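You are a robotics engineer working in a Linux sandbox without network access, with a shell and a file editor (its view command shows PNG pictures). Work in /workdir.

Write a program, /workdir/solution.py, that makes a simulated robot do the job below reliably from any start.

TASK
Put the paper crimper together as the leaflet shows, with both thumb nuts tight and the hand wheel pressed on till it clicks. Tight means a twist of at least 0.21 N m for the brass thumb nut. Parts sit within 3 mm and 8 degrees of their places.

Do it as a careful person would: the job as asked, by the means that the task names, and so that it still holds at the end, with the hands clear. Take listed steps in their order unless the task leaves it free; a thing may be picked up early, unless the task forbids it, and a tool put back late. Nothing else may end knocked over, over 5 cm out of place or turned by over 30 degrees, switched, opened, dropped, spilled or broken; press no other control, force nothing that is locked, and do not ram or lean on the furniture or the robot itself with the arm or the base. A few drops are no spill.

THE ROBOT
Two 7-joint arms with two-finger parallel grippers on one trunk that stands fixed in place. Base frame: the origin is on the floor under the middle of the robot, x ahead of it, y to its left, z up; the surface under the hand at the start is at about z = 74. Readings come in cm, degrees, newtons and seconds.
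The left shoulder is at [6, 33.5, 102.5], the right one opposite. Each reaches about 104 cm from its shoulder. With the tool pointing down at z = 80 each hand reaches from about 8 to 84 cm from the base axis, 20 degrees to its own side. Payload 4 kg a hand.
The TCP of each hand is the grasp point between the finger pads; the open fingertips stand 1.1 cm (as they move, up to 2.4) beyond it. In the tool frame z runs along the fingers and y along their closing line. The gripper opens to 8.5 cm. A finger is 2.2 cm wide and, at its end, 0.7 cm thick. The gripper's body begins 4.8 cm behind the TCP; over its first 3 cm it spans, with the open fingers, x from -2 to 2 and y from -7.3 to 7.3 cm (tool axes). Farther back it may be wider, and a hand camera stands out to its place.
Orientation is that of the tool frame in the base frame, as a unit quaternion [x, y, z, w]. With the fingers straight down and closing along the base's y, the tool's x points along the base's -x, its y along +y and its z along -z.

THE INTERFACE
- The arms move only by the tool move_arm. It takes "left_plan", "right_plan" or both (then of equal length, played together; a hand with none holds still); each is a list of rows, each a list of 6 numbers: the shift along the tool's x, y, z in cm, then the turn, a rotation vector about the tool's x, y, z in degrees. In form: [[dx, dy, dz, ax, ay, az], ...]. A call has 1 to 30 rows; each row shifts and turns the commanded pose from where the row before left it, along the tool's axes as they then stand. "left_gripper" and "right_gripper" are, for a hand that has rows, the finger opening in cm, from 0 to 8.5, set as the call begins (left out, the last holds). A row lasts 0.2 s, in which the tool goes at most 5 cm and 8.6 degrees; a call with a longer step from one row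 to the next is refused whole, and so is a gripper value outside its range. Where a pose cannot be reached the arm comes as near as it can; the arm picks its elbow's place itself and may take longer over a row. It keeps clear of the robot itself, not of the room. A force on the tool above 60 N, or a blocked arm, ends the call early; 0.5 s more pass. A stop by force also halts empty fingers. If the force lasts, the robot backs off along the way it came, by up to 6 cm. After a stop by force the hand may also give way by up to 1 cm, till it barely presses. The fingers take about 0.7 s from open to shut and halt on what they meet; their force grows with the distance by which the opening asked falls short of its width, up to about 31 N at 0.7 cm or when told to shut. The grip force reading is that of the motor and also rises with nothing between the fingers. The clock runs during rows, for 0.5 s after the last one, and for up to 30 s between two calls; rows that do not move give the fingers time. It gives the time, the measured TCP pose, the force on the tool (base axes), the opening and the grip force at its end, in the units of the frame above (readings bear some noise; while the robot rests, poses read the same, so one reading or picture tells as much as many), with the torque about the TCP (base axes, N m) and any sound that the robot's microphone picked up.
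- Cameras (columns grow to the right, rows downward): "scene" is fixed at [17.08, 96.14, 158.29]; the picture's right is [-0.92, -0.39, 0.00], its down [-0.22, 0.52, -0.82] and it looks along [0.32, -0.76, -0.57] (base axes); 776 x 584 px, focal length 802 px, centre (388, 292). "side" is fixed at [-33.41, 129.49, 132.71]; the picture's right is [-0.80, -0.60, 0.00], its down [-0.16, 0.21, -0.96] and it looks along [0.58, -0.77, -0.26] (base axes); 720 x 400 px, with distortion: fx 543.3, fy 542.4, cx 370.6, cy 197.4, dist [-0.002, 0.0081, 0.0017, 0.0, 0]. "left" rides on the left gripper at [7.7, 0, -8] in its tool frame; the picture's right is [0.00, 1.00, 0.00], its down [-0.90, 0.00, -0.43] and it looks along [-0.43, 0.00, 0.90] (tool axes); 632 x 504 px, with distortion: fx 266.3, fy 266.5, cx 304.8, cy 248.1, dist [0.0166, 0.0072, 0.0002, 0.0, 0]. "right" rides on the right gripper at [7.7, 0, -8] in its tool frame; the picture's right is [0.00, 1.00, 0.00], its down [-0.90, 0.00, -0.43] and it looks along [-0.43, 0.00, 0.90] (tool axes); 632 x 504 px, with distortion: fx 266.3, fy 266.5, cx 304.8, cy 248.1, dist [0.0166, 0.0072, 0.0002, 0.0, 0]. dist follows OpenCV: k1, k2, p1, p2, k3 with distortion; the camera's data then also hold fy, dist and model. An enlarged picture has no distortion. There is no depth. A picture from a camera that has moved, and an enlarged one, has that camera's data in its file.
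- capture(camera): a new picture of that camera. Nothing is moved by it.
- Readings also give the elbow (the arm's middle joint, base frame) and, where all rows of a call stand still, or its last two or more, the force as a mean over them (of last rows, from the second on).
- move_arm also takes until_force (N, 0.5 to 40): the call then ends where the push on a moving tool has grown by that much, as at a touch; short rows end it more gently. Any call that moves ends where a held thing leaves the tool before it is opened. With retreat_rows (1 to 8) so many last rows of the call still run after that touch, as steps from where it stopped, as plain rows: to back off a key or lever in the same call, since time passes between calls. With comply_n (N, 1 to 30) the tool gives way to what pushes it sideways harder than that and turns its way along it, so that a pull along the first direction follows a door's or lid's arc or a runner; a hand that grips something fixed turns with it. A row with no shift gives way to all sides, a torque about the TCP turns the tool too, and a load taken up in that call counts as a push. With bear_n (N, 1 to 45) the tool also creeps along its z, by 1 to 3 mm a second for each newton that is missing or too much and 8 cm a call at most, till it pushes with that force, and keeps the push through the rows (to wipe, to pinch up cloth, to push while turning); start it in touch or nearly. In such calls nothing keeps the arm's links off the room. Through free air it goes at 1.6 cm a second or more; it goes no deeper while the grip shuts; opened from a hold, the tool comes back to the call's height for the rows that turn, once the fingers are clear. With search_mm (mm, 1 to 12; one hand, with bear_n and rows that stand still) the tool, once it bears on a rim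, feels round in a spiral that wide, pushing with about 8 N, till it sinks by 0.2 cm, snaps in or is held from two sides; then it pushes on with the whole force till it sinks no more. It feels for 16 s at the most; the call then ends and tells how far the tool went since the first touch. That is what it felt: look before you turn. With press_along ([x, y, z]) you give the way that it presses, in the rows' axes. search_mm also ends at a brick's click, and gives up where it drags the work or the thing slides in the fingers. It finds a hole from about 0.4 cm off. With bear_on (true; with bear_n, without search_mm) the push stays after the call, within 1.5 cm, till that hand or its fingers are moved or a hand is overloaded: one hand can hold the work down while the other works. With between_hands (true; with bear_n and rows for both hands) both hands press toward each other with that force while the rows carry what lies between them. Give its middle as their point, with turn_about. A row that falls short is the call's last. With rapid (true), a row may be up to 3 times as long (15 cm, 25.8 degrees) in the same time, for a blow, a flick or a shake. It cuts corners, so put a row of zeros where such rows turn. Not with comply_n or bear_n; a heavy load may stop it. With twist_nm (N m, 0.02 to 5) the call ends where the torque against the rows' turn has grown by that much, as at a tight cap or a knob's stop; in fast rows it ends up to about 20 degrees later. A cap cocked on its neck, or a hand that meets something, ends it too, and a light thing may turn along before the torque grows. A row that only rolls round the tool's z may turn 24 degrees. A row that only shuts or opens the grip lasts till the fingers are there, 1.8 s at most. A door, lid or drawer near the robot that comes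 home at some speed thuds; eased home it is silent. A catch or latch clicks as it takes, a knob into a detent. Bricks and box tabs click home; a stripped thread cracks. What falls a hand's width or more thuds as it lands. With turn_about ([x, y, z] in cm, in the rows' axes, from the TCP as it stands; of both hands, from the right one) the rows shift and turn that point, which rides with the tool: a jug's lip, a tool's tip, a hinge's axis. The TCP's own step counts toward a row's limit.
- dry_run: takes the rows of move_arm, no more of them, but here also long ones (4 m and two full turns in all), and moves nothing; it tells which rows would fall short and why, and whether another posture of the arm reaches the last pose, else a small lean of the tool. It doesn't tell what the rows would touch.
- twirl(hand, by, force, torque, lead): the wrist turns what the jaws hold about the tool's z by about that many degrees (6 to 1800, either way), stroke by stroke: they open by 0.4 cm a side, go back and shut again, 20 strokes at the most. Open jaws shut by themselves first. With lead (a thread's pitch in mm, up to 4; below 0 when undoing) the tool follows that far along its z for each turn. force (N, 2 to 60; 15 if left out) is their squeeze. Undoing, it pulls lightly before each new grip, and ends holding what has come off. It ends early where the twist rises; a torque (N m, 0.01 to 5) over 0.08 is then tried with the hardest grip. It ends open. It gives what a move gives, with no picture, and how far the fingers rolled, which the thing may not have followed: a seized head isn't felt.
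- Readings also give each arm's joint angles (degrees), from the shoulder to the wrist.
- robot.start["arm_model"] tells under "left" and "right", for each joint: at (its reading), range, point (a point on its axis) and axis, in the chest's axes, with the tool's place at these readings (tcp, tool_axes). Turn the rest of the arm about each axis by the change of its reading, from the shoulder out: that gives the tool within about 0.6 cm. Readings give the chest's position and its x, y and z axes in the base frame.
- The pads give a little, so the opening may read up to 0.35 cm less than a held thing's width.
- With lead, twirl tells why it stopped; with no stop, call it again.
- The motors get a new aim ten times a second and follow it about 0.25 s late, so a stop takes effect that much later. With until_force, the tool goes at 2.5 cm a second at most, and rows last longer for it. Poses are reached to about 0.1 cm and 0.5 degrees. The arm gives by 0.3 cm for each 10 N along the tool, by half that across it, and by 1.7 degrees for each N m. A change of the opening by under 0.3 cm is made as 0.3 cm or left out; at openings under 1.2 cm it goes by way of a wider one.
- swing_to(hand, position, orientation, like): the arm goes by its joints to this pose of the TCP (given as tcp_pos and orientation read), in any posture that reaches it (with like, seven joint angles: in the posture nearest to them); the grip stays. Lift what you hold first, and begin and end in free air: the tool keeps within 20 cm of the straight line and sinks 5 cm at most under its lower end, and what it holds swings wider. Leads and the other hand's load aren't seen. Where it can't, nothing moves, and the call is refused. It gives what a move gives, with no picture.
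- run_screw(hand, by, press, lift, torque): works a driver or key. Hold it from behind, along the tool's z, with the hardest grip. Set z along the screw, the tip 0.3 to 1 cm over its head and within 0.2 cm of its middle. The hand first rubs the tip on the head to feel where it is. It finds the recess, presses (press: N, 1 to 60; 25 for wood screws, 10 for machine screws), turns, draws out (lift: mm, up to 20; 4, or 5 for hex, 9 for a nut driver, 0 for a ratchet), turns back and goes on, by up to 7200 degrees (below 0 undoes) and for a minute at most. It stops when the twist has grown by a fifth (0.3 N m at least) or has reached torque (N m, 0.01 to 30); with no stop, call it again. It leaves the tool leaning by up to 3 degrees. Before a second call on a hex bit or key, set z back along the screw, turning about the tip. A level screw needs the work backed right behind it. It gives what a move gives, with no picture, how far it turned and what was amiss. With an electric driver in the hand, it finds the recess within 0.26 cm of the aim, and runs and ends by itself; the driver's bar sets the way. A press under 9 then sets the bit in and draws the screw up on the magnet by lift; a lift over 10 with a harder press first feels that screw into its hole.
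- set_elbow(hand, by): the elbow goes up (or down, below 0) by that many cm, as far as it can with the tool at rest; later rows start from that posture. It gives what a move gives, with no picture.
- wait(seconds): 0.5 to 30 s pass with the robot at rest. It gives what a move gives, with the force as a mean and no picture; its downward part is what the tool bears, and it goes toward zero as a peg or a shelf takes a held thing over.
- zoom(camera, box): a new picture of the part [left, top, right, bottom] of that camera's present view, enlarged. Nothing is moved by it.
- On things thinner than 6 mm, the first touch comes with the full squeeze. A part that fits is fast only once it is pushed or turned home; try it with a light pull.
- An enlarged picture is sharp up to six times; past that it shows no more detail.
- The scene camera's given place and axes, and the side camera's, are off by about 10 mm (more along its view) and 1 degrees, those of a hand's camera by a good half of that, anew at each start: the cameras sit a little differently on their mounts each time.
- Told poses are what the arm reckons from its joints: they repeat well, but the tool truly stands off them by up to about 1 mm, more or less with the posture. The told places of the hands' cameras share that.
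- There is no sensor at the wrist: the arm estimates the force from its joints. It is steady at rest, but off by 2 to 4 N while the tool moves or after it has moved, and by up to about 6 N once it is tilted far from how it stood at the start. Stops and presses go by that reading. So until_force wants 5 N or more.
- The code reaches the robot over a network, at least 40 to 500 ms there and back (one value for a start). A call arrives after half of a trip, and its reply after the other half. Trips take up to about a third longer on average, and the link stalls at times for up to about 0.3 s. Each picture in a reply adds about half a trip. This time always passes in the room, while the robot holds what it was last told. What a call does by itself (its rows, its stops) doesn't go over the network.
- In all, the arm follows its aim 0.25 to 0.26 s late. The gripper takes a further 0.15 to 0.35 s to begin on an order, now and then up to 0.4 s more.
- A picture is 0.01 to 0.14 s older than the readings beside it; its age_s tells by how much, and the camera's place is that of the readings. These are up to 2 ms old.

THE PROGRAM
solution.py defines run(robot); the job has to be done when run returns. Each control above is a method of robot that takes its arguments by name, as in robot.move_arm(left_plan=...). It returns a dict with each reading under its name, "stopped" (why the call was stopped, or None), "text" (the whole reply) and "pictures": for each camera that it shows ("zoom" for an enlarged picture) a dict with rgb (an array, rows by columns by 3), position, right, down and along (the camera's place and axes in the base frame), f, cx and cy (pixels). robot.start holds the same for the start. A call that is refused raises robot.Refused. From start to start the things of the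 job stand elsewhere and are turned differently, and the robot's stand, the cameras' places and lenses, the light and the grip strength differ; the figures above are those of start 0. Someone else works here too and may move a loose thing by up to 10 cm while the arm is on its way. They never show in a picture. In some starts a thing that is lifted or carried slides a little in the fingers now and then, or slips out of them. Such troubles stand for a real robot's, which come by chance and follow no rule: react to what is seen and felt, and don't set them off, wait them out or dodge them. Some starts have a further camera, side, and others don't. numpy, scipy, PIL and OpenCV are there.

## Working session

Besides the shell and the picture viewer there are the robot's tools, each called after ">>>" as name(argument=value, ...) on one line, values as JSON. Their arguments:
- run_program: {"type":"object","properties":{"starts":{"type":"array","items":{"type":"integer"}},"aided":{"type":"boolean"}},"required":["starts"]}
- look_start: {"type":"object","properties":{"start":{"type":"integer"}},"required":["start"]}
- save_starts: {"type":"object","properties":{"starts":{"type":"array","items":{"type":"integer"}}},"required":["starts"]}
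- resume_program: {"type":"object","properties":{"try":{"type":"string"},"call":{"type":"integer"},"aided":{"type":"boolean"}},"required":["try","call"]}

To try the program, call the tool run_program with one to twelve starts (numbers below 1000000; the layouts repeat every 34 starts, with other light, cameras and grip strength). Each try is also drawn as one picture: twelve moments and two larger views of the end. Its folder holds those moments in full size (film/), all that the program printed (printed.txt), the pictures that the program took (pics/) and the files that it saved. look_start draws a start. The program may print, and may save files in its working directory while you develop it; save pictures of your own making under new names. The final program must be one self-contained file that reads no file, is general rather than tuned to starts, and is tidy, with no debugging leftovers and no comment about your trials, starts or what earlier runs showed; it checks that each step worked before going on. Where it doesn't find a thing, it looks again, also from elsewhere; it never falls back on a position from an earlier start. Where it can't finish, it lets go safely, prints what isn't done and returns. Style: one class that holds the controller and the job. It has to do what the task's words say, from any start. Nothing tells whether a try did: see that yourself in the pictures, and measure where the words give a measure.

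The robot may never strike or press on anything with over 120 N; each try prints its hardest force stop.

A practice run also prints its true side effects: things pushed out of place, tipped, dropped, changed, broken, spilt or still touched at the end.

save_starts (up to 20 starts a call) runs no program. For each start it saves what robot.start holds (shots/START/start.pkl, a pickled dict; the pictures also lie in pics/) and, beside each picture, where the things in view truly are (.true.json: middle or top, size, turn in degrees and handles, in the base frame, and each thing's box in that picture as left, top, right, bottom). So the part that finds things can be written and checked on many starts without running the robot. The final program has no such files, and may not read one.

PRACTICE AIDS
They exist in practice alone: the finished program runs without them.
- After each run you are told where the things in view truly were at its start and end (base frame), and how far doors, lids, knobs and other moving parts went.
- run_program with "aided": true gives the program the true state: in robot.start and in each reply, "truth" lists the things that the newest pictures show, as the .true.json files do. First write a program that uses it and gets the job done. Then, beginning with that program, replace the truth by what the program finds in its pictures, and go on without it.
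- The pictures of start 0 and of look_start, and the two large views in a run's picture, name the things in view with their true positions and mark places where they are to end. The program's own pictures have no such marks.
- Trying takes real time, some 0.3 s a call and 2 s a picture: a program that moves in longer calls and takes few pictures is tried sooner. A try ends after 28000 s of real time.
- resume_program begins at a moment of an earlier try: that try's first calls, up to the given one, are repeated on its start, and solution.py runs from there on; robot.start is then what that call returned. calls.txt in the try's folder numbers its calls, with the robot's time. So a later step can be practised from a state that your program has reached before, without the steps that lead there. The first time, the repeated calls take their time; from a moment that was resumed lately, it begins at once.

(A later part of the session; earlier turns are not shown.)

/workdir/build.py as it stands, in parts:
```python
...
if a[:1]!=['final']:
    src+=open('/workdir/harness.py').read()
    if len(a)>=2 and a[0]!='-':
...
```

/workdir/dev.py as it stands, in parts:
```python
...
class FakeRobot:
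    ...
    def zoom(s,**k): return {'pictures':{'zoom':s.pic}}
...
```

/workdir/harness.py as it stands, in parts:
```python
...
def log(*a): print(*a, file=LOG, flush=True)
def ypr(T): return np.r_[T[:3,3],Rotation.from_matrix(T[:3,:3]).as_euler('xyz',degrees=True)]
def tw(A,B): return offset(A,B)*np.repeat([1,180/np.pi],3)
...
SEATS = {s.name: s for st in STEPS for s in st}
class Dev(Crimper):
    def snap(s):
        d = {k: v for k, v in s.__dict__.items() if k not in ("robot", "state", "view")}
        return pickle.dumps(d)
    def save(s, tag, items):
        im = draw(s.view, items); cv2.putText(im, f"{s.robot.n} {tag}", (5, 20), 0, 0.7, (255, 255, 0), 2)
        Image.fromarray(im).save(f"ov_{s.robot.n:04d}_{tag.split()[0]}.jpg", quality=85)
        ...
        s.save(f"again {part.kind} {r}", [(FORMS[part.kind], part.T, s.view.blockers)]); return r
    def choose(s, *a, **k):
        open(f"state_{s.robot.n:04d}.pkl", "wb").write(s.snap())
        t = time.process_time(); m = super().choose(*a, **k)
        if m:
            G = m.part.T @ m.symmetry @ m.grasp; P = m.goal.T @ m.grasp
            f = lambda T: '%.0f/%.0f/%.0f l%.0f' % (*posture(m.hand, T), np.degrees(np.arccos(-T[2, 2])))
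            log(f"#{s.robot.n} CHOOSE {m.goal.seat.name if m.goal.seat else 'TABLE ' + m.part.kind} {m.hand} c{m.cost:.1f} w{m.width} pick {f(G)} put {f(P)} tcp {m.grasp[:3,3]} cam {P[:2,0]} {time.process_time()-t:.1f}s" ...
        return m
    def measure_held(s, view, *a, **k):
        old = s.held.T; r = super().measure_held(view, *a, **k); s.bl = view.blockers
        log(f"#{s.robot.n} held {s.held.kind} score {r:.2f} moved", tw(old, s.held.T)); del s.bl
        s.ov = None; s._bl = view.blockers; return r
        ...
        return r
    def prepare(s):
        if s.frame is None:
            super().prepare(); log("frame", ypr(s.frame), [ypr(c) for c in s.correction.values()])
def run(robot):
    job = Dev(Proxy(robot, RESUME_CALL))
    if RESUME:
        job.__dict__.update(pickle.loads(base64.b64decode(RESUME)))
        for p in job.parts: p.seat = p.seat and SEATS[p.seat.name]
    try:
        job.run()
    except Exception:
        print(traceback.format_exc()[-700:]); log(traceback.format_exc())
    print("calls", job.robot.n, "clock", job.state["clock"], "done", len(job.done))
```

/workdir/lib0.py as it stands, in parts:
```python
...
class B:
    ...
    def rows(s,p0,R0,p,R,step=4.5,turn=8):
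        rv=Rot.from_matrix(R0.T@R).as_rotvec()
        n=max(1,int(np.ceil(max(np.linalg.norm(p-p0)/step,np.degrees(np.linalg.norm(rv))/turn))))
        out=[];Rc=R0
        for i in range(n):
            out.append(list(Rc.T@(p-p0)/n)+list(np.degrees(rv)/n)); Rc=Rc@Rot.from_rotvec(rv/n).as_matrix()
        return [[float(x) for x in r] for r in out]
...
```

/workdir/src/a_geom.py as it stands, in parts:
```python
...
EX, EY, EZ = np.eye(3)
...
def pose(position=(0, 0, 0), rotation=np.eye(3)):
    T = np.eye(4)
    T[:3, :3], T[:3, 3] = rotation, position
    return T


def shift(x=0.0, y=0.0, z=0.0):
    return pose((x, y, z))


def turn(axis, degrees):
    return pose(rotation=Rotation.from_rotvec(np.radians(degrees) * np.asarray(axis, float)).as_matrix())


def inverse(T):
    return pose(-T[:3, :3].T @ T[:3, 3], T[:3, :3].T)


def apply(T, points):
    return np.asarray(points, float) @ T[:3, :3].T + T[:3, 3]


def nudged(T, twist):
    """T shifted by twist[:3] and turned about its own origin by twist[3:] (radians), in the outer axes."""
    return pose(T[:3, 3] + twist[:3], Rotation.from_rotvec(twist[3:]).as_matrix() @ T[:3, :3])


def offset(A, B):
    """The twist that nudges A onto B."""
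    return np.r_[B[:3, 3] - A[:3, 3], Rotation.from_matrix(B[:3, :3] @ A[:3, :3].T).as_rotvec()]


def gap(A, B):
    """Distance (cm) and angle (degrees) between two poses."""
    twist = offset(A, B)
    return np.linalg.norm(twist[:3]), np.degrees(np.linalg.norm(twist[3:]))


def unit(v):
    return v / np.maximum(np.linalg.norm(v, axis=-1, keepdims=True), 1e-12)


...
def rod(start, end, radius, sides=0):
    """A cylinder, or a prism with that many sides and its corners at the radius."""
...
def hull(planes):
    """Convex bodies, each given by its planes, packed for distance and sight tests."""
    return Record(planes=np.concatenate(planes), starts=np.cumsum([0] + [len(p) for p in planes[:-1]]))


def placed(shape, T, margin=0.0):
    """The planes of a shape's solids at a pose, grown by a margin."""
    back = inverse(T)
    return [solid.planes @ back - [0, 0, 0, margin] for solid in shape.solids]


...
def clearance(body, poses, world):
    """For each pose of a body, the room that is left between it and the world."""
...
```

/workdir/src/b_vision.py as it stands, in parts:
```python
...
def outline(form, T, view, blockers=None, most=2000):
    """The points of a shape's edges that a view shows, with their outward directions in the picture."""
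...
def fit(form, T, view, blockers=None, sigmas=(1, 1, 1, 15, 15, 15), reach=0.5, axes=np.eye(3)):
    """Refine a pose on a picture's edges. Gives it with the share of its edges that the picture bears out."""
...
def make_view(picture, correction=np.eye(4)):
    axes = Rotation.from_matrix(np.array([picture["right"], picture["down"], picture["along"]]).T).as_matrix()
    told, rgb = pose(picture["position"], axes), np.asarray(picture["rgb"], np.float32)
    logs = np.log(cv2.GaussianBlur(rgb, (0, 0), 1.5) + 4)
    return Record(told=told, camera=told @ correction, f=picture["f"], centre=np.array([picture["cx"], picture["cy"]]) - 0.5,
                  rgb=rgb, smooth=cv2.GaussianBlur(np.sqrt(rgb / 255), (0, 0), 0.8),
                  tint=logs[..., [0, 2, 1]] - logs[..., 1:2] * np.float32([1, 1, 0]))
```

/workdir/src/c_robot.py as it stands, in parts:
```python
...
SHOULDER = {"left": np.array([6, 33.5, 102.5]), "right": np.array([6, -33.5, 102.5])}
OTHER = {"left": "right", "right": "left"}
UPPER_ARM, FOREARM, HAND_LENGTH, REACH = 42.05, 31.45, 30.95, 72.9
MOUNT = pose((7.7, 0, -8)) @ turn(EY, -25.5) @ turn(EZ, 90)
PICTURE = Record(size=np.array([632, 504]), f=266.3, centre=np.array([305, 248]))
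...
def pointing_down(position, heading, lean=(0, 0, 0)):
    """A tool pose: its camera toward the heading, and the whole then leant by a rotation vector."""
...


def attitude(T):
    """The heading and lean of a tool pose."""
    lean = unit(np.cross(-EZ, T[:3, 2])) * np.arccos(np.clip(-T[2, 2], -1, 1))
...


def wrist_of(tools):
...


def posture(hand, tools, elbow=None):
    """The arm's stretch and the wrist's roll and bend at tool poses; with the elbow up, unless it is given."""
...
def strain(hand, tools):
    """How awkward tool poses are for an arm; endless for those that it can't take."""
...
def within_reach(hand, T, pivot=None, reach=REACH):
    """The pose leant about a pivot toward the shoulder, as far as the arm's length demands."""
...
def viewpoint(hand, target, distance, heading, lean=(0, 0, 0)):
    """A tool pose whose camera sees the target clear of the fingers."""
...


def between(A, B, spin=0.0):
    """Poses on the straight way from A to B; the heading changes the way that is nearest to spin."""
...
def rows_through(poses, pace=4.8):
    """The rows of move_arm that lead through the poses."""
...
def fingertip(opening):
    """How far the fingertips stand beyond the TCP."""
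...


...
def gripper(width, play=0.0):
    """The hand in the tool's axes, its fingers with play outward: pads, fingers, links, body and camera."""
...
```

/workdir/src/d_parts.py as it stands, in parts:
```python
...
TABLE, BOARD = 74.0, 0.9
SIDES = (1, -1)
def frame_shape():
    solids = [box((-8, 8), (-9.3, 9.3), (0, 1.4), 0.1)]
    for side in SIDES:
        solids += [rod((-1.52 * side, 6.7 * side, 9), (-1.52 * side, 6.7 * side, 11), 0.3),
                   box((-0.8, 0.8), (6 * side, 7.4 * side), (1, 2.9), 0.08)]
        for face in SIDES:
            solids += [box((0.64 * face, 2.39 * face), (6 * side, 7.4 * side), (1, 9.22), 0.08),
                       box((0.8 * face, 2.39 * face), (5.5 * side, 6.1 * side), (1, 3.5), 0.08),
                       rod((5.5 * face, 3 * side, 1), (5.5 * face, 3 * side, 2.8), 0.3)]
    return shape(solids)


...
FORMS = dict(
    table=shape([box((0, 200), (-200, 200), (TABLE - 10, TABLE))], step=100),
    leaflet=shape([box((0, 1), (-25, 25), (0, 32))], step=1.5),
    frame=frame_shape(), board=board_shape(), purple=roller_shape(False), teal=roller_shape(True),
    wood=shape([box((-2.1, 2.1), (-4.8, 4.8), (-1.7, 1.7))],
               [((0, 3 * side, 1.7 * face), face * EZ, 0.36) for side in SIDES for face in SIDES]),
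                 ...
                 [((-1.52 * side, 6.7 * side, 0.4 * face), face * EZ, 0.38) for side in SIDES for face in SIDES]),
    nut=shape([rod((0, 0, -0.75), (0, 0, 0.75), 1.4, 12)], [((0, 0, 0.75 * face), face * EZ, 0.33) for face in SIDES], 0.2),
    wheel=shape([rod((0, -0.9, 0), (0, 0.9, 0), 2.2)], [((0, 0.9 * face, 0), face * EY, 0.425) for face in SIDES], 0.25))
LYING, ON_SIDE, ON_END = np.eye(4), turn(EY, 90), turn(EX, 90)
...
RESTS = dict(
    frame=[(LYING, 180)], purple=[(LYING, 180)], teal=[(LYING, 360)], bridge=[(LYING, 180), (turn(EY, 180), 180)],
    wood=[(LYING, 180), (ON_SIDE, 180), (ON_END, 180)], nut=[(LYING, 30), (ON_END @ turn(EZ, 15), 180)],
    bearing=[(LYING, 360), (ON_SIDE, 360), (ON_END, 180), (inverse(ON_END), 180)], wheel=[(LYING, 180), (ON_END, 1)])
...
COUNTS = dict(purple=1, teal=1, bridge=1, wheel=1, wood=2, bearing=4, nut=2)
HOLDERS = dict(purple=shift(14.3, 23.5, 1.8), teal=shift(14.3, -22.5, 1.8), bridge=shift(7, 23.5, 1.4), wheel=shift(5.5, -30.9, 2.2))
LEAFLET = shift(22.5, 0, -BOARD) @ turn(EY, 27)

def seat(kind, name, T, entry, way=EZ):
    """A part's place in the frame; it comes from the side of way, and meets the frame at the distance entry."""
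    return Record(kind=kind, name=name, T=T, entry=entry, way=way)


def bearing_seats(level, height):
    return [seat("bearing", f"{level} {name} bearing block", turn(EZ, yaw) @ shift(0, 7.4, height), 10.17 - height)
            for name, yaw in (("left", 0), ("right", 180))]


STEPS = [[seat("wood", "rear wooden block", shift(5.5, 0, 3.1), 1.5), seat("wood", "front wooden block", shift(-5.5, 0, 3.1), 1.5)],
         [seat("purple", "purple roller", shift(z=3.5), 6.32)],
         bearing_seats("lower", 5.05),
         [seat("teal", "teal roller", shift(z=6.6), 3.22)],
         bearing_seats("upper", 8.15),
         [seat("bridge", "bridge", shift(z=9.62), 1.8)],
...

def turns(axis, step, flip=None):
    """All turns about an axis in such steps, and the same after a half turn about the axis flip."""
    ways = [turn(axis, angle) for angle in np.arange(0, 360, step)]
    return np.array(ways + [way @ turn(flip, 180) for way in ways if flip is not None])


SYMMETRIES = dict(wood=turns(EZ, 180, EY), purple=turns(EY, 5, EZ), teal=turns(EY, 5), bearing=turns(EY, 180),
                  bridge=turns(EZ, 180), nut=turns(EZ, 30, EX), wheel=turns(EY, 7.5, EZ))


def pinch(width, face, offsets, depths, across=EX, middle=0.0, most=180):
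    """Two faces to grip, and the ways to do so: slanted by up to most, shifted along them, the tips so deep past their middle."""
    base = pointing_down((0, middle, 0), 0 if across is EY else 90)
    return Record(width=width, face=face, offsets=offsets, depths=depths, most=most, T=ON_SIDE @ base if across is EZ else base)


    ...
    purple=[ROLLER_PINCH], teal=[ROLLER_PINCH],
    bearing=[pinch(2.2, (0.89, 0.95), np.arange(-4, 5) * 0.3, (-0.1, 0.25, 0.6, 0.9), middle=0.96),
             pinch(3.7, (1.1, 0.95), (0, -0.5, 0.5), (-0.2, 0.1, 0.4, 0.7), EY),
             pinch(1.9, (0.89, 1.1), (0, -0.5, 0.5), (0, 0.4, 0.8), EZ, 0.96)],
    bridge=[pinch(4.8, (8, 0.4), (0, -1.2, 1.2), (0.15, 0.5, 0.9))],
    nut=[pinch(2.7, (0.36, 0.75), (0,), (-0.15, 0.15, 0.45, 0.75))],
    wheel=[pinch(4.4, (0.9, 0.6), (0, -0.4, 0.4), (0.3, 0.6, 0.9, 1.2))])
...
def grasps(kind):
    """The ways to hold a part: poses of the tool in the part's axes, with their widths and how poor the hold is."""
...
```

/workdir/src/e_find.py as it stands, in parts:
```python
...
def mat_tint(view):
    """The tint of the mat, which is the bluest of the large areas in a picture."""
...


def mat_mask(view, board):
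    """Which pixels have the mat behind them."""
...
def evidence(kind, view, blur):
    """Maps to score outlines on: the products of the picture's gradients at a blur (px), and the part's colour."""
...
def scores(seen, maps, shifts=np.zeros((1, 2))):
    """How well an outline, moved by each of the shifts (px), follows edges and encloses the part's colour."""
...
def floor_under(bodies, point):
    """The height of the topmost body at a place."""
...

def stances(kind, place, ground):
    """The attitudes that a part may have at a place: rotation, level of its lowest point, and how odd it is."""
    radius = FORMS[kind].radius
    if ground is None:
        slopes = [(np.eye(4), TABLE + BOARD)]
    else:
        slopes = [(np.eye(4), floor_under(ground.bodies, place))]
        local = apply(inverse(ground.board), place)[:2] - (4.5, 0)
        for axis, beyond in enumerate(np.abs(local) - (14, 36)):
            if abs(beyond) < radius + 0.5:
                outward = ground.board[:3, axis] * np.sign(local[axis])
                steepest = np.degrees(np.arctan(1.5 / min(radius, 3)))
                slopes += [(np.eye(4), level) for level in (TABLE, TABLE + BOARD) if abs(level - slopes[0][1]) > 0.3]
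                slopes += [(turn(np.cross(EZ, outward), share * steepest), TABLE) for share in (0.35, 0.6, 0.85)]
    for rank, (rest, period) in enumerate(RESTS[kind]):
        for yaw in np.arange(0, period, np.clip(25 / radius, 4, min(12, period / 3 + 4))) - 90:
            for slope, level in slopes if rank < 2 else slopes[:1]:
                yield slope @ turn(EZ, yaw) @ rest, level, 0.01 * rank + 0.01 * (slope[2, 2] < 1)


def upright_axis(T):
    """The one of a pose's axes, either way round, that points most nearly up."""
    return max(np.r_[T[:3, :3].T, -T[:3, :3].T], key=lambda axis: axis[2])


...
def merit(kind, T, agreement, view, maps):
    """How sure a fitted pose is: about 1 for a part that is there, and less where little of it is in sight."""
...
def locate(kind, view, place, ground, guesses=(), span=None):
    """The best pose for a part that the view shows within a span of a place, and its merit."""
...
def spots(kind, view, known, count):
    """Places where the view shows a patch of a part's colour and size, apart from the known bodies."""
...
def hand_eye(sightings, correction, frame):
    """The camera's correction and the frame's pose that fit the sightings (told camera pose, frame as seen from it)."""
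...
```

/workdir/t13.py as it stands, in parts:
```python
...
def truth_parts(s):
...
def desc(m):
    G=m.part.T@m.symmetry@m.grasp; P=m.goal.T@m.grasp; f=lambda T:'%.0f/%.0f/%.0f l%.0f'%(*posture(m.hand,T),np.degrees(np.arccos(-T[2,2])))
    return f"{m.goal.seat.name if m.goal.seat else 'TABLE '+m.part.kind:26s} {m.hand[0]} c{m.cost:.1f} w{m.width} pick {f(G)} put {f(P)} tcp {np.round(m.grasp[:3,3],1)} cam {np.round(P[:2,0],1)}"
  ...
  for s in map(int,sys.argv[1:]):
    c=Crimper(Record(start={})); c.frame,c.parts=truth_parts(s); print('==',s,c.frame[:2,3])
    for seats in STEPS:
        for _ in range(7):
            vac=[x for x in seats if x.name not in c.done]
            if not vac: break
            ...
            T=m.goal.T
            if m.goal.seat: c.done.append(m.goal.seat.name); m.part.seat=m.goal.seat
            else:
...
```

View /workdir/v/b.png

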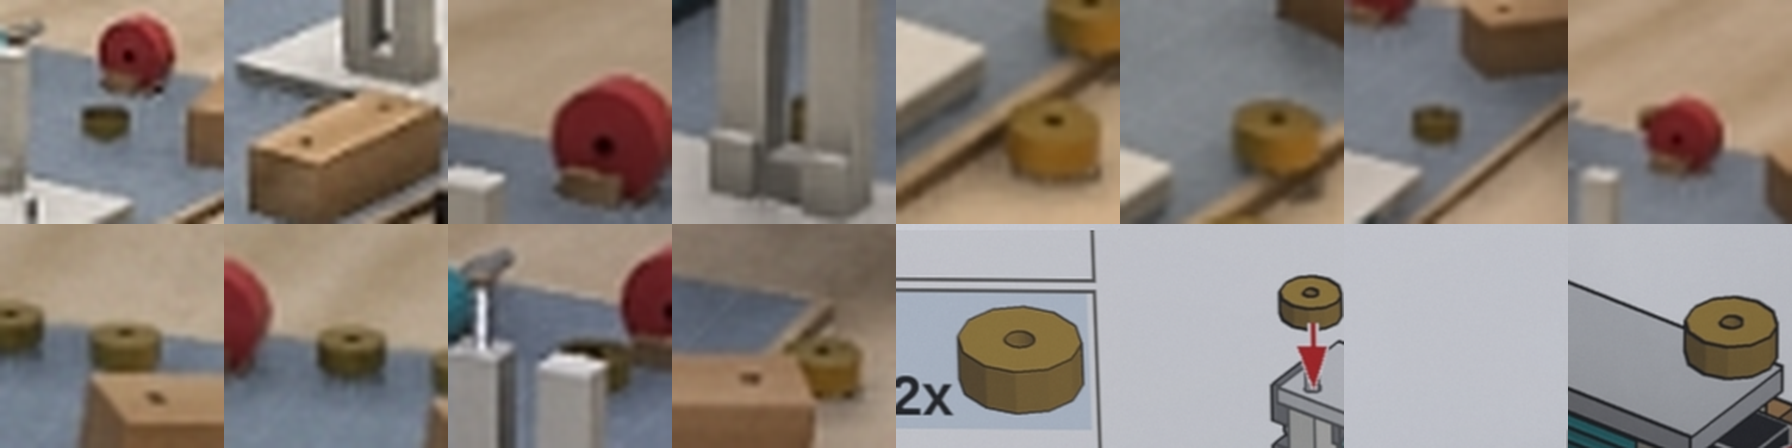

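```bash
cd /workdir; python3 - <<'E'
p='src/d_parts.py'; s=open(p).read()
s=s.replace("(0, 1.4), 0.1)","(0, 1.35), 0.1)").replace("(1, 2.9), 0.08","(1, 2.8), 0.08").replace("(1, 9.22)","(1, 9.17)").replace("(1, 3.5), 0.08","(1, 3.45), 0.08").replace("3 * side, 2.8), 0.3","3 * side, 2.75), 0.3")
s=s.replace("10.17 - height","10.1 - height")
s=s.replace('''    nut=shape([rod((0, 0, -0.75), (0, 0, 0.75), 1.4, 12)], [((0, 0, 0.75 * face), face * EZ, 0.33) for face in SIDES], 0.2),''',
'''    nut=shape([rod((0, 0, -0.35), (0, 0, 0.75), 1.4, 12), rod((0, 0, -0.75), (0, 0, -0.3), 0.65)],
              [((0, 0, 0.75 * face), face * EZ, 0.33) for face in SIDES], 0.2),''')
s=s.replace("nut=[(LYING, 30), (ON_END @ turn(EZ, 15), 180)],","nut=[(LYING, 30), (turn(EX, 180), 30), (ON_END, 360)],")
s=s.replace("nut=turns(EZ, 30, EX)","nut=turns(EZ, 30)")
s=s.replace("nut=[pinch(2.7, (0.36, 0.75), (0,), (-0.15, 0.15, 0.45, 0.75))]","nut=[pinch(2.7, (0.36, 0.55), (0,), (0.15, 0.45, 0.7), middle=(0, 0, 0.2))]")
s=s.replace("across=EX, middle=0.0, most=180","across=EX, middle=(0, 0, 0), most=180").replace("pointing_down((0, middle, 0), 0 if","pointing_down(middle, 0 if")
s=s.replace("middle=0.96)","middle=(0, 0.96, 0))").replace("EZ, 0.96)]","EZ, (0, 0.96, 0))]")
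a=s.index("STEPS = [["); b=s.index("def turns(")
s=s[:a]+'''STEPS = [[seat("wood", "rear wooden block", shift(5.5, 0, 3.05), 1.5), seat("wood", "front wooden block", shift(-5.5, 0, 3.05), 1.5)],
         [seat("purple", "purple roller", shift(z=3.4), 6.35)],
         bearing_seats("lower", 4.95),
         [seat("teal", "teal roller", shift(z=6.5), 3.25)],
         bearing_seats("upper", 8.05),
         [seat("bridge", "bridge", shift(z=9.55), 1.85)],
         [seat("nut", "left thumb nut", shift(-1.52, 6.7, 10.7), 1.05, rest=0.55),
          seat("nut", "right thumb nut", shift(1.52, -6.7, 10.7), 1.05, rest=0.55)],
         [seat("wheel", "hand wheel", shift(0, -10.3, 6.5), 1.8, -EY, 0.2)]]


'''+s[b:]
s=s.replace('''def seat(kind, name, T, entry, way=EZ):
    """A part's place in the frame; it comes from the side of way, and meets the frame at the distance entry."""
    return Record(kind=kind, name=name, T=T, entry=entry, way=way)''','''def seat(kind, name, T, entry, way=EZ, rest=0.0):
    """A part's place in the frame. It comes from the side of way, meets the frame at the distance entry and slides on to rest."""
    return Record(kind=kind, name=name, T=T, entry=entry, way=way, rest=rest)''')
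open(p,'w').write(s)

p='src/e_find.py'; s=open(p).read()
a=s.index("def stances("); b=s.index("def upright_axis")
s=s[:a]+'''def slopes(place, radius, ground):
    """How a part may lie at a place, flat or tipped over a step: the tilt and the level of its lowest point."""
    if ground is None:
        return [(np.eye(4), TABLE + BOARD)]
    middle = floor_under(ground.bodies, place)
    levels, tilted = [middle], []
    for way in (EX, -EX, EY, -EY):
        ahead, behind = ([floor_under(ground.bodies, place + side * share * (radius + 0.5) * way) for share in (0.5, 1)]
                         for side in SIDES)
        low, high = min(ahead), min(max(behind + [middle]), min(ahead) + 3.5)
        if high - low > 0.3:
            levels += [level for level in (low, high) if abs(level - middle) < 1.5 and np.abs(level - np.array(levels)).min() > 0.3]
            steepest = np.degrees(np.arctan(min(high - low + 0.6, 1.2 * radius) / min(radius, 3 + radius / 3)))
            tilted += [(turn(np.cross(EZ, way), share * steepest), low) for share in (0.35, 0.6, 0.85)]
    return [(np.eye(4), level) for level in levels] + tilted


def stances(kind, place, ground):
    """The attitudes that a part may have at a place: rotation, level of its lowest point, and how odd it is."""
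    radius = FORMS[kind].radius
    ways = slopes(place, radius, ground)
    for rank, (rest, period) in enumerate(RESTS[kind]):
        for yaw in np.arange(0, period, np.clip(25 / radius, 4, min(12, period / 3 + 4))) - 90:
            for slope, level in ways:
                if rank < 2 or slope[2, 2] == 1:
                    yield slope @ turn(EZ, yaw) @ rest, level, 0.01 * rank + 0.01 * (slope[2, 2] < 1)


'''+s[b:]
open(p,'w').write(s)
E
cat > src/f_job.py <<'E'


# ---------------------------------------------------------------- the job

PLAY, RELEASE, APPROACH, HOVER = 0.45, 0.22, 4.5, 0.8
PITCH, TWIST = 1.0, 0.32
SURE = dict(frame=0.7, wood=0.8, purple=0.78, teal=0.78, bridge=0.85, wheel=0.85, bearing=0.68, nut=0.85)
LOOKOUTS = [("right", (5, -22), 0), ("left", (5, 22), 0), ("left", (-12, 12), -50), ("right", (-12, -12), 50),
            ("right", (10, -34), -60), ("left", (10, 34), 60), ("left", (14, 4), -70), ("right", (14, -4), 70),
            ("right", (-24, -30), 0), ("left", (-24, 30), 0), ("left", (-26, 0), 0)]


class Crimper:
    """Controls the robot and puts the paper crimper together."""

    def __init__(self, robot):
        self.robot, self.state = robot, robot.start
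        self.aim = {hand: self.tool(hand) for hand in SHOULDER}
        self.correction = {hand: np.eye(4) for hand in SHOULDER}
        self.mat, self.parked, self.heard = {}, set(), ""
        self.frame = self.board = self.held = None
        self.parts, self.filled, self.mishaps = [], [], []

    # ------------------------------------------------------------ readings and the model of the scene

    def tool(self, hand):
        return pose(self.state[hand + "_tcp_pos"], Rotation.from_quat(self.state[hand + "_orientation"]).as_matrix())

    def width(self, hand):
        return float(np.clip(round(self.state[hand + "_grip_width"], 1), 0, 8.5))

    def holding(self):
        return -0.55 < self.state[self.held.hand + "_grip_width"] - self.held.width < 0.3

    def missing(self, kind):
        return COUNTS[kind] - sum(part.kind == kind for part in self.parts + self.filled)

    def vacant(self, seats):
        return [seat for seat in seats if all(seat.name != other.name for other in self.filled)]

    def forget(self, part):
        self.parts = [other for other in self.parts if other is not part]

    def things(self, without=None):
        """The shapes in the scene, with their poses."""
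        things = [(FORMS["table"], np.eye(4))]
        if self.frame is not None:
            things += [(FORMS["board"], self.board), (FORMS["frame"], self.frame), (FORMS["leaflet"], self.board @ LEAFLET)]
        things += [(FORMS[seat.kind], self.frame @ seat.T) for seat in self.filled]
        return things + [(FORMS[part.kind], part.T) for part in self.parts if part is not without]

    def world(self, without=None, near=None):
        """What the hands must keep clear of, or the part of it that is near a place."""
        things = self.things(without)
        planes = [planes for form, T in things for planes in placed(form, T)]
        points = np.concatenate([apply(T, form.skin) for form, T in things])
        if near is not None:
            planes = [body for body in planes if (body @ np.r_[near, 1]).max() < 19]
            points = points[np.linalg.norm(points - near, axis=1) < 19]
        return Record(bodies=hull(planes), points=points)

    def hand_with_load(self, hand):
        shape = gripper(self.width(hand), PLAY)
        if self.held is None or self.held.hand != hand:
            return shape
        form, T = FORMS[self.held.kind], self.held.T
        return Record(points=np.r_[shape.points, apply(T, form.skin[::3])],
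                      bodies=hull([solid.planes for solid in shape.solids] + placed(form, T)))

    # ------------------------------------------------------------ moving

    def note(self, reply):
        """Take in the readings of a call, and tell whether it ran to its end."""
        self.state = reply
        self.heard += str(reply.get("heard", ""))
        return not reply["stopped"]

    def send(self, hand, rows, opening=None, **options):
        if opening is not None:
            options[hand + "_gripper"] = float(np.clip(opening, 0, 8.5))
        self.parked.discard(hand)
        return all(self.note(self.robot.move_arm(**{hand + "_plan": rows[first:first + 30]}, **options))
                   for first in range(0, len(rows), 30))

    def play(self, hand, poses, **options):
        """Lead the tool through poses. Rows count from the commanded pose, which is tracked with the readings' help."""
        ran = self.send(hand, rows_through([self.aim[hand], *poses]), **options)
        trust = 0.4 if ran and "bear_n" not in options and gap(poses[-1], self.tool(hand))[0] < 0.35 else 1
        self.aim[hand] = nudged(poses[-1], trust * offset(poses[-1], self.tool(hand)))
        if self.held and self.held.hand == hand and not self.holding():
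            raise RuntimeError(f"the {self.held.kind} has left the fingers")
        return ran

    def grip(self, hand, opening):
        self.send(hand, [[0.0] * 6] * 3, opening)

    def reach(self, hand, goal):
        """Go to a pose nearby, and correct until the readings agree."""
        for _ in range(3):
            self.play(hand, [goal])
            miss, angle = gap(self.tool(hand), goal)
            if miss < 0.1 and angle < 0.4:
                break

    def press(self, hand, way, force, **options):
        """Bear along a direction with a force."""
        along = self.tool(hand)[:3, :3].T @ way
        self.play(hand, [self.aim[hand]] * 6, bear_n=force, press_along=along.tolist(), **options)

    def route(self, hand, goal):
        """The lowest way up, across and down to a pose that leaves room round the hand and its load."""
        start, world, body = self.tool(hand), self.world(), self.hand_with_load(hand)
        bearings = [np.degrees(np.arctan2(*(wrist_of(T) - SHOULDER[hand])[1::-1])) for T in (start, goal)]
        spin = posture(hand, goal)[1] - posture(hand, start, self.state[hand + "_elbow"])[1] + bearings[1] - bearings[0]
        for height in max(start[2, 3], goal[2, 3]) + np.arange(0, 21, 2):
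            A, B = (shift(z=height - T[2, 3]) @ T for T in (start, goal))
            across = np.array([within_reach(hand, T) for T in [A] + between(A, B, spin)])
            if clearance(body, across, world).min() > 1.5:
                break
        rise, fall = ([within_reach(hand, T) for T in between(*leg)] if gap(*leg)[0] > 0.1 else [] for leg in ((start, A), (B, goal)))
        return rise + list(across[1:]) + fall

    def follow(self, hand, goal, opening=None):
        """Go to a pose through free air."""
        if not self.play(hand, self.route(hand, goal), opening=opening) or gap(self.tool(hand), goal)[0] > 2:
            raise RuntimeError(f"the {hand} arm fell short on its way: {self.state['stopped']}")

    def park(self, hand):
        if hand not in self.parked:
            self.follow(hand, pointing_down((36, np.sign(SHOULDER[hand][1]) * 44, 102), 0))
            self.parked.add(hand)

    def travel(self, hand, goal, opening=None):
        """Go to a pose with the other hand out of the way."""
        self.park(OTHER[hand])
        self.follow(hand, goal, opening)

    def back_out(self, hand, opening=None):
        """Open the fingers, if asked to, and draw them straight back."""
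        if opening is not None:
            self.held = None
            self.grip(hand, opening)
        self.play(hand, [within_reach(hand, self.aim[hand] @ shift(z=-step)) for step in (0.5, 1.5, 3, APPROACH)])

    # ------------------------------------------------------------ seeing

    def look(self, hand, place, radius, without=None):
        """An enlarged picture of what lies within a radius of a place, and what is known to block it."""
        camera = self.tool(hand) @ MOUNT @ self.correction[hand]
        local = apply(inverse(camera), place)
        size = PICTURE.size * np.clip(2 * radius / max(local[2], 1) * PICTURE.f / PICTURE.size[1], 0.2, 1)
        corner = np.clip(local[:2] / max(local[2], 1) * PICTURE.f + PICTURE.centre - size / 2, 0, PICTURE.size - size)
        reply = self.robot.zoom(camera=hand, box=[int(v) for v in (*corner, *(corner + size))])
        view = make_view(reply["pictures"]["zoom"], self.correction[hand])
        view.mat = self.mat.setdefault(hand, mat_tint(view))
        view.hand = placed(gripper(self.width(hand)).in_sight, self.tool(hand), 0.1)
        view.on_mat = 0 if self.board is None else mat_mask(view, self.board)
        self.block(view, without)
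        return view

    def block(self, view, without=None, frame=True):
        things = [(form, T) for form, T in self.things(without)[2:] if frame or form is not FORMS["frame"]]
        view.blockers = hull(view.hand + [planes for form, T in things for planes in placed(form, T, -0.03)])

    def look_from(self, hand, place, distance, turned, radius, lean=(0, 0, 0)):
        """Look down on a place, the camera turned by so much from the side that is far from the shoulder."""
        heading = np.degrees(np.arctan2(*(place - SHOULDER[hand])[1::-1])) * (turned != 0) + turned
        self.travel(hand, viewpoint(hand, place, distance, heading, lean), 8.5)
        return self.look(hand, place, radius)

    def sight_frame(self, hand):
        """Search for the frame from high up."""
        places = [(62, 0), (58, 18), (58, -18), (74, 0), (44, 0)] if self.frame is None else [self.frame[:2, 3]] * 2
        for attempt, place in enumerate(places):
            self.mat.pop(hand, None)
            view = self.look_from(hand, np.r_[place, TABLE + 1], 45 - 3 * attempt, 0, 24)
            self.block(view, frame=False)
            for spot in spots("frame", view, hull(view.hand), 2):
                T, sureness = locate("frame", view, spot, None)
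                if sureness > SURE["frame"]:
                    return view, T
        raise RuntimeError("the frame is not in sight")

    def measure_frame(self, hand, guess, distance, turned, lean):
        """Look at the whole frame, which is within a few cm of the guess. Gives the view, and its pose or None."""
        view, fits = self.look_from(hand, guess[:3, 3] + 3 * EZ, distance, turned, 15, lean * EY), []
        self.block(view, frame=False)
        for dx, dy in ((0, 0), (1, 1), (1, -1), (-1, 1), (-1, -1)):
            T = fit(FORMS["frame"], shift(dx, dy) @ guess, view, view.blockers, (2, 2, 2, 1, 1, 2), 1.5)[0]
            fits.append(fit(FORMS["frame"], T, view, view.blockers, (2, 2, 2, 1, 1, 2), 0.4))
        T, agreement = max(fits, key=lambda result: result[1])
        return view, T if agreement > 0.65 else None

    def calibrate(self, hand):
        """Find the frame, and from views of it from several sides how the hand's camera truly sits."""
        view, frame = self.sight_frame(hand)
        sightings = [(view.told, inverse(view.camera) @ frame)]
        self.correction[hand], frame = hand_eye(sightings, self.correction[hand], frame)
        for standpoint in ((30, -80, 0), (26, 1, -0.3), (30, 80, 0), (33, 40, -0.15), (33, -40, -0.15)):
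            view, T = self.measure_frame(hand, frame, *standpoint)
            if T is not None:
                sightings.append((view.told, inverse(view.camera) @ T))
                self.correction[hand], frame = hand_eye(sightings, self.correction[hand], frame)
            if len(sightings) == 4:
                self.frame = self.board = frame if self.frame is None else nudged(frame, offset(frame, self.frame) / 2)
                return
        raise RuntimeError("the frame can't be measured")

    def frame_in(self, view):
        """The frame's pose as a close view shows it."""
        self.block(view, frame=False)
        frame, agreement = fit(FORMS["frame"], self.frame, view, view.blockers, (0.15, 0.15, 0.1, 0.15, 0.15, 0.25), 0.35)
        self.block(view)
        return frame if agreement > 0.5 else self.frame

    def survey(self, hand, place, turned):
        """Look down on a place near the frame, and note the parts there that aren't known yet."""
        view = self.look_from(hand, apply(self.board, (*place, 0)), 42, turned, 22)
        for kind in filter(self.missing, COUNTS):
            known = [(form, T) for form, T in self.things() if form is FORMS[kind] or (kind == "bridge" and form is FORMS["frame"])]
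            masked = hull(view.hand + [planes for form, T in known for planes in placed(form, T, 0.5)])
            for spot in spots(kind, view, masked, self.missing(kind) + 2):
                if self.missing(kind):
                    guesses = [self.board @ HOLDERS[kind]] if kind in HOLDERS else []
                    T, sureness = locate(kind, view, spot, self.world(near=spot), guesses)
                    if sureness > SURE[kind] and all(gap(T, other)[0] > 1.5 for _, other in self.things()[4:]):
                        self.parts.append(Record(kind=kind, T=T))
                        self.block(view)

    def search(self, kinds):
        """Look from one place after another until no part of these kinds is missing."""
        for lookout in LOOKOUTS:
            if not any(self.missing(kind) for kind in kinds):
                return
            self.survey(*lookout)

    def look_again(self, hand, part):
        """Measure a loose part from close by; it is forgotten if it isn't there any more."""
        form, place = FORMS[part.kind], part.T[:3, 3]
        view = self.look(hand, place, form.radius + 2.5, part)
        T, sureness = locate(part.kind, view, place, self.world(part, place), [part.T], 1.2)
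        if sureness < SURE[part.kind] - 0.1:
            self.forget(part)
            return False
        part.T = min(T @ SYMMETRIES[part.kind], key=lambda same: gap(same, part.T)[1])
        return True

    def inspect(self, hand, seat):
        """Find a part on the line into its seat. Gives the seat's pose, how far the part is short of it, and how sure that is."""
        form, results = FORMS[seat.kind], []
        view = self.look(hand, apply(self.frame, seat.T[:3, 3]), form.radius + 4)
        maps, blockers = evidence(seat.kind, view, 1.0), view.blockers
        view.hand = view.hand + placed(form, self.frame @ seat.T, 0.3)
        frame = self.frame_in(view)
        view.blockers, home, way = blockers, frame @ seat.T, frame[:3, :3] @ seat.way
        sigmas, yaws = np.r_[0.07 + 0.3 * np.abs(seat.way), 1, 1, 1], (0,)
        if seat.kind == "nut":
            sigmas[5], yaws = 10, (0, 10, 20)
        for short, yaw in product(np.arange(0, seat.entry + 0.3, 0.35), yaws):
            T, agreement = fit(form, pose(short * way) @ home @ turn(EZ, yaw), view, blockers, sigmas, 0.25)
            results.append((merit(seat.kind, T, agreement, view, maps) - 0.02 * short, (T - home)[:3, 3] @ way))
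        sureness, short = max(results)
        return home, short, sureness

    # ------------------------------------------------------------ choosing how to hold and move a part

    @staticmethod
    def easiest(tools, costs, shape, world, sweep):
        """Of a few tool poses, the cheapest that leaves room for the hand, also backed out and along a sweep."""
        best = (np.inf, None)
        for index in np.argsort(costs)[:6]:
            if costs[index] >= best[0]:
                break
            T = tools[index]
            room = clearance(shape, T[None], world)[0]
            if room > 0.1:
                way = [T @ shift(z=-step) for step in (1.5, 3)] + [pose(share * sweep[index]) @ T for share in (0.3, 0.65, 1)]
                room = min(room, clearance(shape, np.array(way), world).min())
                if room > 0.1:
                    best = min(best, (costs[index] + (max(0.45 - room, 0) / 0.3) ** 2, index))
        return best

    def wariness(self, tools):
        """A cost for tool poses that are like those at which something went wrong."""
        return sum(3 * np.exp(-((tools - T)[..., :3, 3] ** 2).sum(-1) - ((tools - T)[..., :3, :3] ** 2).sum((-1, -2)) / 0.25)
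                   for T in self.mishaps)

    def plan(self, part, goals, limit):
        """The cheapest hand and grasp, below a limit, to take a part to one of the goals, or None."""
        options, choices, best, seat = grasps(part.kind), [], None, goals[0].seat
        targets, sweeps, extra = (np.array([getattr(goal, name) for goal in goals]) for name in ("T", "sweep", "cost"))
        picks, puts = part.T @ SYMMETRIES[part.kind][:, None] @ options.poses, targets[:, None] @ options.poses
        raised, lifts = puts.copy(), np.tile(2.5 * EZ, (len(picks), 1))
        raised[..., :3, 3] += sweeps[:, None]
        for hand in ["right"] if seat and seat.kind == "wheel" else SHOULDER:
            pick_costs = np.maximum(strain(hand, picks), strain(hand, picks @ shift(z=-APPROACH))) + self.wariness(picks)
            put_costs = np.maximum(strain(hand, puts), strain(hand, raised))
            if seat and seat.kind == "nut":
                span, roll, _ = posture(hand, raised)
                put_costs = np.where((puts[..., 2, 2] < -0.9999) & (span < REACH + 2.5),
                                     np.abs(roll) / 200 + (np.maximum(span - 68, 0) / 3) ** 2, np.inf)
            put_costs = put_costs + extra[:, None] + self.wariness(puts)
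            bounds = options.costs + pick_costs.min(0) + put_costs.min(0) + 0.15 * (hand in self.parked)
            choices += [(bounds[j], hand, j, pick_costs[:, j], put_costs[:, j]) for j in np.flatnonzero(bounds < limit)]
        here, there = self.world(part, part.T[:3, 3]), self.world(part, targets[:, :3, 3].mean(0))
        for bound, hand, j, pick_costs, put_costs in sorted(choices, key=lambda choice: choice[0]):
            if bound >= limit:
                break
            width = options.widths[j]
            pick_cost, i = self.easiest(picks[:, j], pick_costs, gripper(width, PLAY), here, lifts)
            if i is None:
                continue
            put_cost, k = self.easiest(puts[:, j], put_costs, gripper(width, RELEASE), there, sweeps)
            cost = bound + pick_cost - pick_costs.min() + put_cost - put_costs.min()
            if cost < limit:
                limit, best = cost, Record(part=part, hand=hand, width=width, goal=goals[k], cost=cost,
                                           grasp=options.poses[j], symmetry=SYMMETRIES[part.kind][i])
        return best

    def seat_goals(self, seats):
        return [Record(T=self.frame @ seat.T @ same, sweep=self.frame[:3, :3] @ seat.way * (seat.entry + HOVER), cost=0,
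                       seat=seat, symmetry=same) for seat in seats for same in SYMMETRIES[seat.kind]]

    def table_goals(self, part, attitudes):
        """Poses for setting a part down on the freest spot before the board, from pairs of attitude and cost."""
        others = [other.T[:3, 3] for other in self.parts if other is not part] + [np.zeros(3)]
        spot = max(apply(self.board, [(-18, y, 0) for y in (0, -5, 5, -10, 10)]),
                   key=lambda spot: min(np.linalg.norm(others - spot, axis=1).min(), 11))
        goals = []
        for T, cost in attitudes:
            T = pose(spot, T[:3, :3])
            T[2, 3] += TABLE - apply(T, FORMS[part.kind].corners)[:, 2].min()
            goals.append(Record(T=T, sweep=3 * EZ, cost=cost, seat=None))
        return goals

    def choose(self, seats):
        """The next move: a part straight to a seat; else onto the table the right way up, or halfway so, or as it lies."""
        kind, ready = seats[0].kind, seats[0].T
        tips = [(np.eye(4), 0)] + [(turn(axis, angle), 0.1 * abs(angle)) for axis in (EX, EY) for angle in (-15, -7.5, 7.5, 15)]
        upright = [(turn(EZ, yaw) @ tip @ ready @ same, cost + abs(yaw) / 100) for yaw in (0, -40, 40) for tip, cost in tips
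                   for same in (np.eye(4), turn(EZ if kind in ("bridge", "nut") else EY, 180))]
        for stage in range(4):
            best = None
            for part in [part for part in self.parts if part.kind == kind]:
                level = nudged(part.T, np.r_[0, 0, 0, np.cross(upright_axis(part.T), EZ)])
                if stage == 0:
                    goals = self.seat_goals(seats)
                elif stage == 1:
                    goals = self.table_goals(part, upright)
                else:
                    rest = ON_END if stage == 2 and kind == "nut" and level[2, 2] < -0.9 else level
                    goals = self.table_goals(part, [(turn(EZ, yaw) @ rest, 0) for yaw in range(0, 360, 30)])
                best = self.plan(part, goals, best.cost if best else 14) or best
            if best:
                return best
        raise RuntimeError(f"no {seats[0].name} is found within reach")

    # ------------------------------------------------------------ handling a part

    def pick(self, move):
        """Take a part as planned, unless it turns out to lie otherwise."""
        hand, part, planned = move.hand, move.part, move.part.T
        self.travel(hand, part.T @ move.symmetry @ move.grasp @ shift(z=-APPROACH), move.width + 2 * PLAY)
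        if not self.look_again(hand, part) or gap(planned, part.T)[0] > 1 or gap(planned, part.T)[1] > 15:
            return
        tool = within_reach(hand, part.T @ move.symmetry @ move.grasp, reach=REACH + 0.3)
        if clearance(gripper(move.width, PLAY), tool[None], self.world(part, tool[:3, 3]))[0] < 0.02:
            return
        self.reach(hand, within_reach(hand, tool @ shift(z=-3), reach=REACH + 0.3))
        if self.play(hand, [tool @ shift(z=-step) for step in (2, 1, 0.5, 0.25, 0)], until_force=10):
            self.grip(hand, 0)
            self.held = Record(hand=hand, kind=part.kind, width=move.width, T=inverse(move.grasp))
        if self.held is None or not self.holding():
            self.mishaps.append(tool)
            self.back_out(hand, move.width + 2 * PLAY)
            raise RuntimeError(f"the fingers missed the {part.kind}")
        self.forget(part)
        self.play(hand, [within_reach(hand, shift(z=step) @ tool) for step in (0.3, 0.8, 1.6, 2.8)])

    def measure_held(self):
        """Measure how the part sits between the fingers. Gives the view, with the part among what blocks it."""
        held, tool = self.held, self.tool(self.held.hand)
        form, pads = FORMS[held.kind], shift(z=fingertip(held.width) - 0.6)
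        view = self.look(held.hand, apply(tool, held.T[:3, 3]), form.radius + 4)
        maps = evidence(held.kind, view, 1.0)

        def attempt(slide, sigmas, reach, doubt):
            T, agreement = fit(form, tool @ pads @ slide @ inverse(pads) @ held.T, view, view.blockers, sigmas, reach, tool[:3, :3])
            return 0.4 * agreement + 0.6 * scores(outline(form, T, view, view.blockers), maps)[0][0] - doubt, T

        results = [attempt(np.eye(4), (0.1, 0.1, 0.06, 0.3, 0.4, 0.3), 0.3, 0)]
        results += [attempt(shift(x, 0, z) @ turn(EY, angle), (0.5, 0.1, 0.5, 0.5, 8, 0.5), 0.5, 0.03)
                    for x, z, angle in product((0, -0.5, 0.5), (0, 0.5), (0, -10, 10))]
        held.score, T = max(results, key=lambda result: result[0])
        held.T = inverse(tool) @ T
        view.hand = view.hand + placed(form, T, 0.1)
        return view

    def line_up(self, goal):
        """Measure the frame and the held part in one picture. Gives the tool's pose with the part in its seat."""
        seat = self.frame_in(self.measure_held()) @ goal.seat.T
        homes = seat @ SYMMETRIES[self.held.kind] @ inverse(self.held.T)
        return min(homes, key=lambda home: gap(home, self.tool(self.held.hand))[1])

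    def insert(self, goal):
        """Slide the held part into its seat, feeling for the way in if it catches."""
        hand, seat, way = self.held.hand, goal.seat, unit(goal.sweep)
        self.travel(hand, within_reach(hand, pose(goal.sweep) @ goal.T @ inverse(self.held.T)))
        for attempt in range(3):
            home = self.line_up(goal)
            if clearance(gripper(self.held.width), home[None], self.world(near=home[:3, 3]))[0] < 0:
                break

            def path(depths):
                return [within_reach(hand, pose(way * depth) @ home, reach=REACH + 0.3) for depth in depths]

            def short():
                return (self.tool(hand) - home)[:3, 3] @ way - seat.rest

            self.reach(hand, path([seat.entry + 0.4])[0])
            depths = np.r_[np.arange(seat.entry + 0.2, max(seat.entry - 0.65, seat.rest + 0.35), -0.15),
                           np.arange(seat.entry - 1, seat.rest + 0.5, -0.5), seat.rest + np.array([0.3, 0.15, 0, -0.15])]
            for _ in range(2):
                if short() > 0.25:
                    self.play(hand, path(depths[depths < short() + seat.rest]), until_force=10)
            if short() > 0.25:
                self.press(hand, -way, 10, search_mm=2 + attempt)
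            home = self.line_up(goal)
            if short() < 0.35 and gap(self.tool(hand), home)[0] < 0.5 + seat.rest and gap(self.tool(hand), home)[1] < 5:
                return
            self.play(hand, [pose(way * rise) @ self.tool(hand) for rise in (0.3, max(seat.entry + HOVER - seat.rest - short(), 0.5))])
        self.mishaps.append(goal.T @ inverse(self.held.T))
        raise RuntimeError(f"the {seat.name} won't go in")

    def screw_down(self, hand, seat):
        """Run a nut that sits on its stud down onto the bridge, and tighten it."""
        self.held = None
        self.grip(hand, 3.5)
        for _ in range(9):
            home, short, _ = self.inspect(hand, seat)
            place = home[:3, 3] + (np.clip(short, 0, seat.rest) + fingertip(2.7) - 0.45) * EZ
            self.reach(hand, within_reach(hand, pointing_down(place, attitude(self.tool(hand))[0]), place - 2.2 * EZ, REACH + 0.3))
            self.note(self.robot.twirl(hand=hand, by=900, force=15, torque=TWIST, lead=PITCH))
            self.aim[hand] = self.tool(hand)
            if "torque" in (self.state["stopped"] or ""):
                if self.inspect(hand, seat)[1] < 0.3:
                    return
                self.note(self.robot.twirl(hand=hand, by=-360, force=30, lead=-PITCH))
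                self.aim[hand] = self.tool(hand)
                self.grip(hand, 3.5)
        raise RuntimeError(f"the {seat.name} won't tighten")

    def press_home(self, hand):
        """Push the wheel along its shaft till it clicks, the other hand's fingertips backing the far end."""
        helper, way, start = OTHER[hand], self.frame[:3, 1], self.aim[hand]
        tip = apply(self.frame, (0, 9.35, 7.9))
        backing = within_reach(helper, pointing_down(tip, 90, -0.35 * EX) @ shift(1.1, 0, -fingertip(0)), tip, 71)
        self.follow(helper, pose(2.5 * way) @ backing, 0)
        self.play(helper, [pose(step * way) @ backing for step in (1.5, 0.8, 0.4, 0.2, 0)], until_force=7)
        for depth in np.arange(0.25, 2.3, 0.25):
            if "snap" in self.heard or "click" in self.heard or -way @ self.state[hand + "_wrist_force"] > 36:
                break
            self.play(hand, [pose((depth - step) * way) @ start for step in (0.12, 0)])
        self.play(hand, [pose(0.015 * (way @ self.state[hand + "_wrist_force"]) * way) @ self.aim[hand]])
        self.play(helper, [pose(step * way) @ backing for step in (1, 4)])
        self.park(helper)
        if "snap" not in self.heard and "click" not in self.heard:
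            raise RuntimeError("the hand wheel didn't click")

    def set_aside(self, goal):
        """Set the held part down on the table, and note where it has come to lie."""
        held = self.held
        self.travel(held.hand, pose(goal.sweep) @ goal.T @ inverse(held.T))
        self.measure_held()
        home = self.tool(held.hand)
        home[2, 3] += TABLE - apply(home @ held.T, FORMS[held.kind].corners)[:, 2].min()
        self.play(held.hand, [shift(z=z) @ home for z in (1.5, 1, 0.7, 0.5, 0.35, 0.2, 0.1, 0, -0.1)], until_force=7)
        self.back_out(held.hand, held.width + 2 * PLAY)
        self.parts.append(Record(kind=held.kind, T=home @ held.T))
        self.look_again(held.hand, self.parts[-1])

    def move_part(self, seats):
        """Bring one part into one of the seats, or a step nearer to that."""
        self.search([seats[0].kind])
        move = self.choose(seats)
        hand, seat = move.hand, move.goal.seat
        self.pick(move)
        if self.held is None:
            return
        if seat is None:
            self.set_aside(move.goal)
            return
        self.heard = ""
        self.insert(move.goal)
        if seat.kind == "nut":
            self.screw_down(hand, seat)
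        if seat.kind == "wheel":
            self.press_home(hand)
        self.back_out(hand, max(move.width + 2 * RELEASE, self.width(hand)))
        _, short, sureness = self.inspect(hand, seat)
        self.filled.append(seat)

    def recover(self):
        """After a mishap: put down what is still held, and look at everything afresh."""
        held = self.held
        if held and self.holding():
            lying = self.tool(held.hand) @ held.T
            level = nudged(lying, np.r_[0, 0, 0, np.cross(upright_axis(lying), EZ)])
            goals = self.table_goals(held, [(turn(EZ, yaw) @ level, 0) for yaw in range(0, 360, 30)])
            self.set_aside(min(goals, key=lambda goal: strain(held.hand, goal.T @ inverse(held.T))))
        self.held, self.parts = None, []
        self.search(COUNTS)

    def fit_parts(self, seats):
        """Fill the seats of one step of the leaflet."""
        for _ in range(8 * len(seats)):
            try:
                self.move_part(self.vacant(seats))
            except (RuntimeError, self.robot.Refused) as trouble:
                print("Starting this part again:", trouble)
                self.recover()
            if not self.vacant(seats):
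                return
        raise RuntimeError("too many mishaps")

    def prepare(self):
        for hand, place, turned in LOOKOUTS[:2]:
            self.calibrate(hand)
            self.survey(hand, place, turned)
        self.search(COUNTS)

    def run(self):
        self.prepare()
        for seats in STEPS:
            if self.vacant(seats):
                self.fit_parts(seats)
        for hand in SHOULDER:
            self.park(hand)


def run(robot):
    Crimper(robot).run()
E
python3 - <<'E'
p='/workdir/harness.py'; s=open(p).read()
a=s.index("    def measure_held"); b=s.index("    def prepare")
s=s[:a]+'''    def measure_held(s):
        old = s.held.T; v = super().measure_held(); h = s.held
        log(f"#{s.robot.n} held {h.kind} score {h.score:.2f} moved", tw(old, h.T))
        s._ov = (FORMS[h.kind], s.tool(h.hand) @ h.T, v.blockers); s.save(f"held {h.kind}", [s._ov]); return v
    def frame_in(s, view):
        s._F = super().frame_in(view); return s._F
    def line_up(s, goal):
        r = super().line_up(goal); s.block(s.view, frame=False)
        log(f"#{s.robot.n} line_up frame", tw(s.frame, s._F), "home", ypr(r), "off", tw(r, s.tool(s.held.hand)))
        s.save(f"held {s.held.kind}", [s._ov, (FORMS["frame"], s._F, s.view.blockers)]); return r
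    def inspect(s, hand, seat):
        r = super().inspect(hand, seat); log(f"#{s.robot.n} inspect {seat.name} short {r[1]:.2f} sure {r[2]:.2f} frame", tw(s.frame, s._F))
        s.save(f"inspect {seat.kind} {r[1]:.2f}", [(FORMS[seat.kind], pose(r[1] * seat.way) @ r[0], s.view.blockers)]); return r
    def recover(s, *a):
        log("TROUBLE", traceback.format_exc().splitlines()[-1]); s._n = getattr(s, "_n", 0) + 1
        if s._n > 5: raise ValueError("dev: too many troubles")
        return super().recover(*a)
'''+s[b:]
s=s.replace('if k not in ("robot", "state", "view")}','if k not in ("robot", "state", "view") and k[0] != "_"}')
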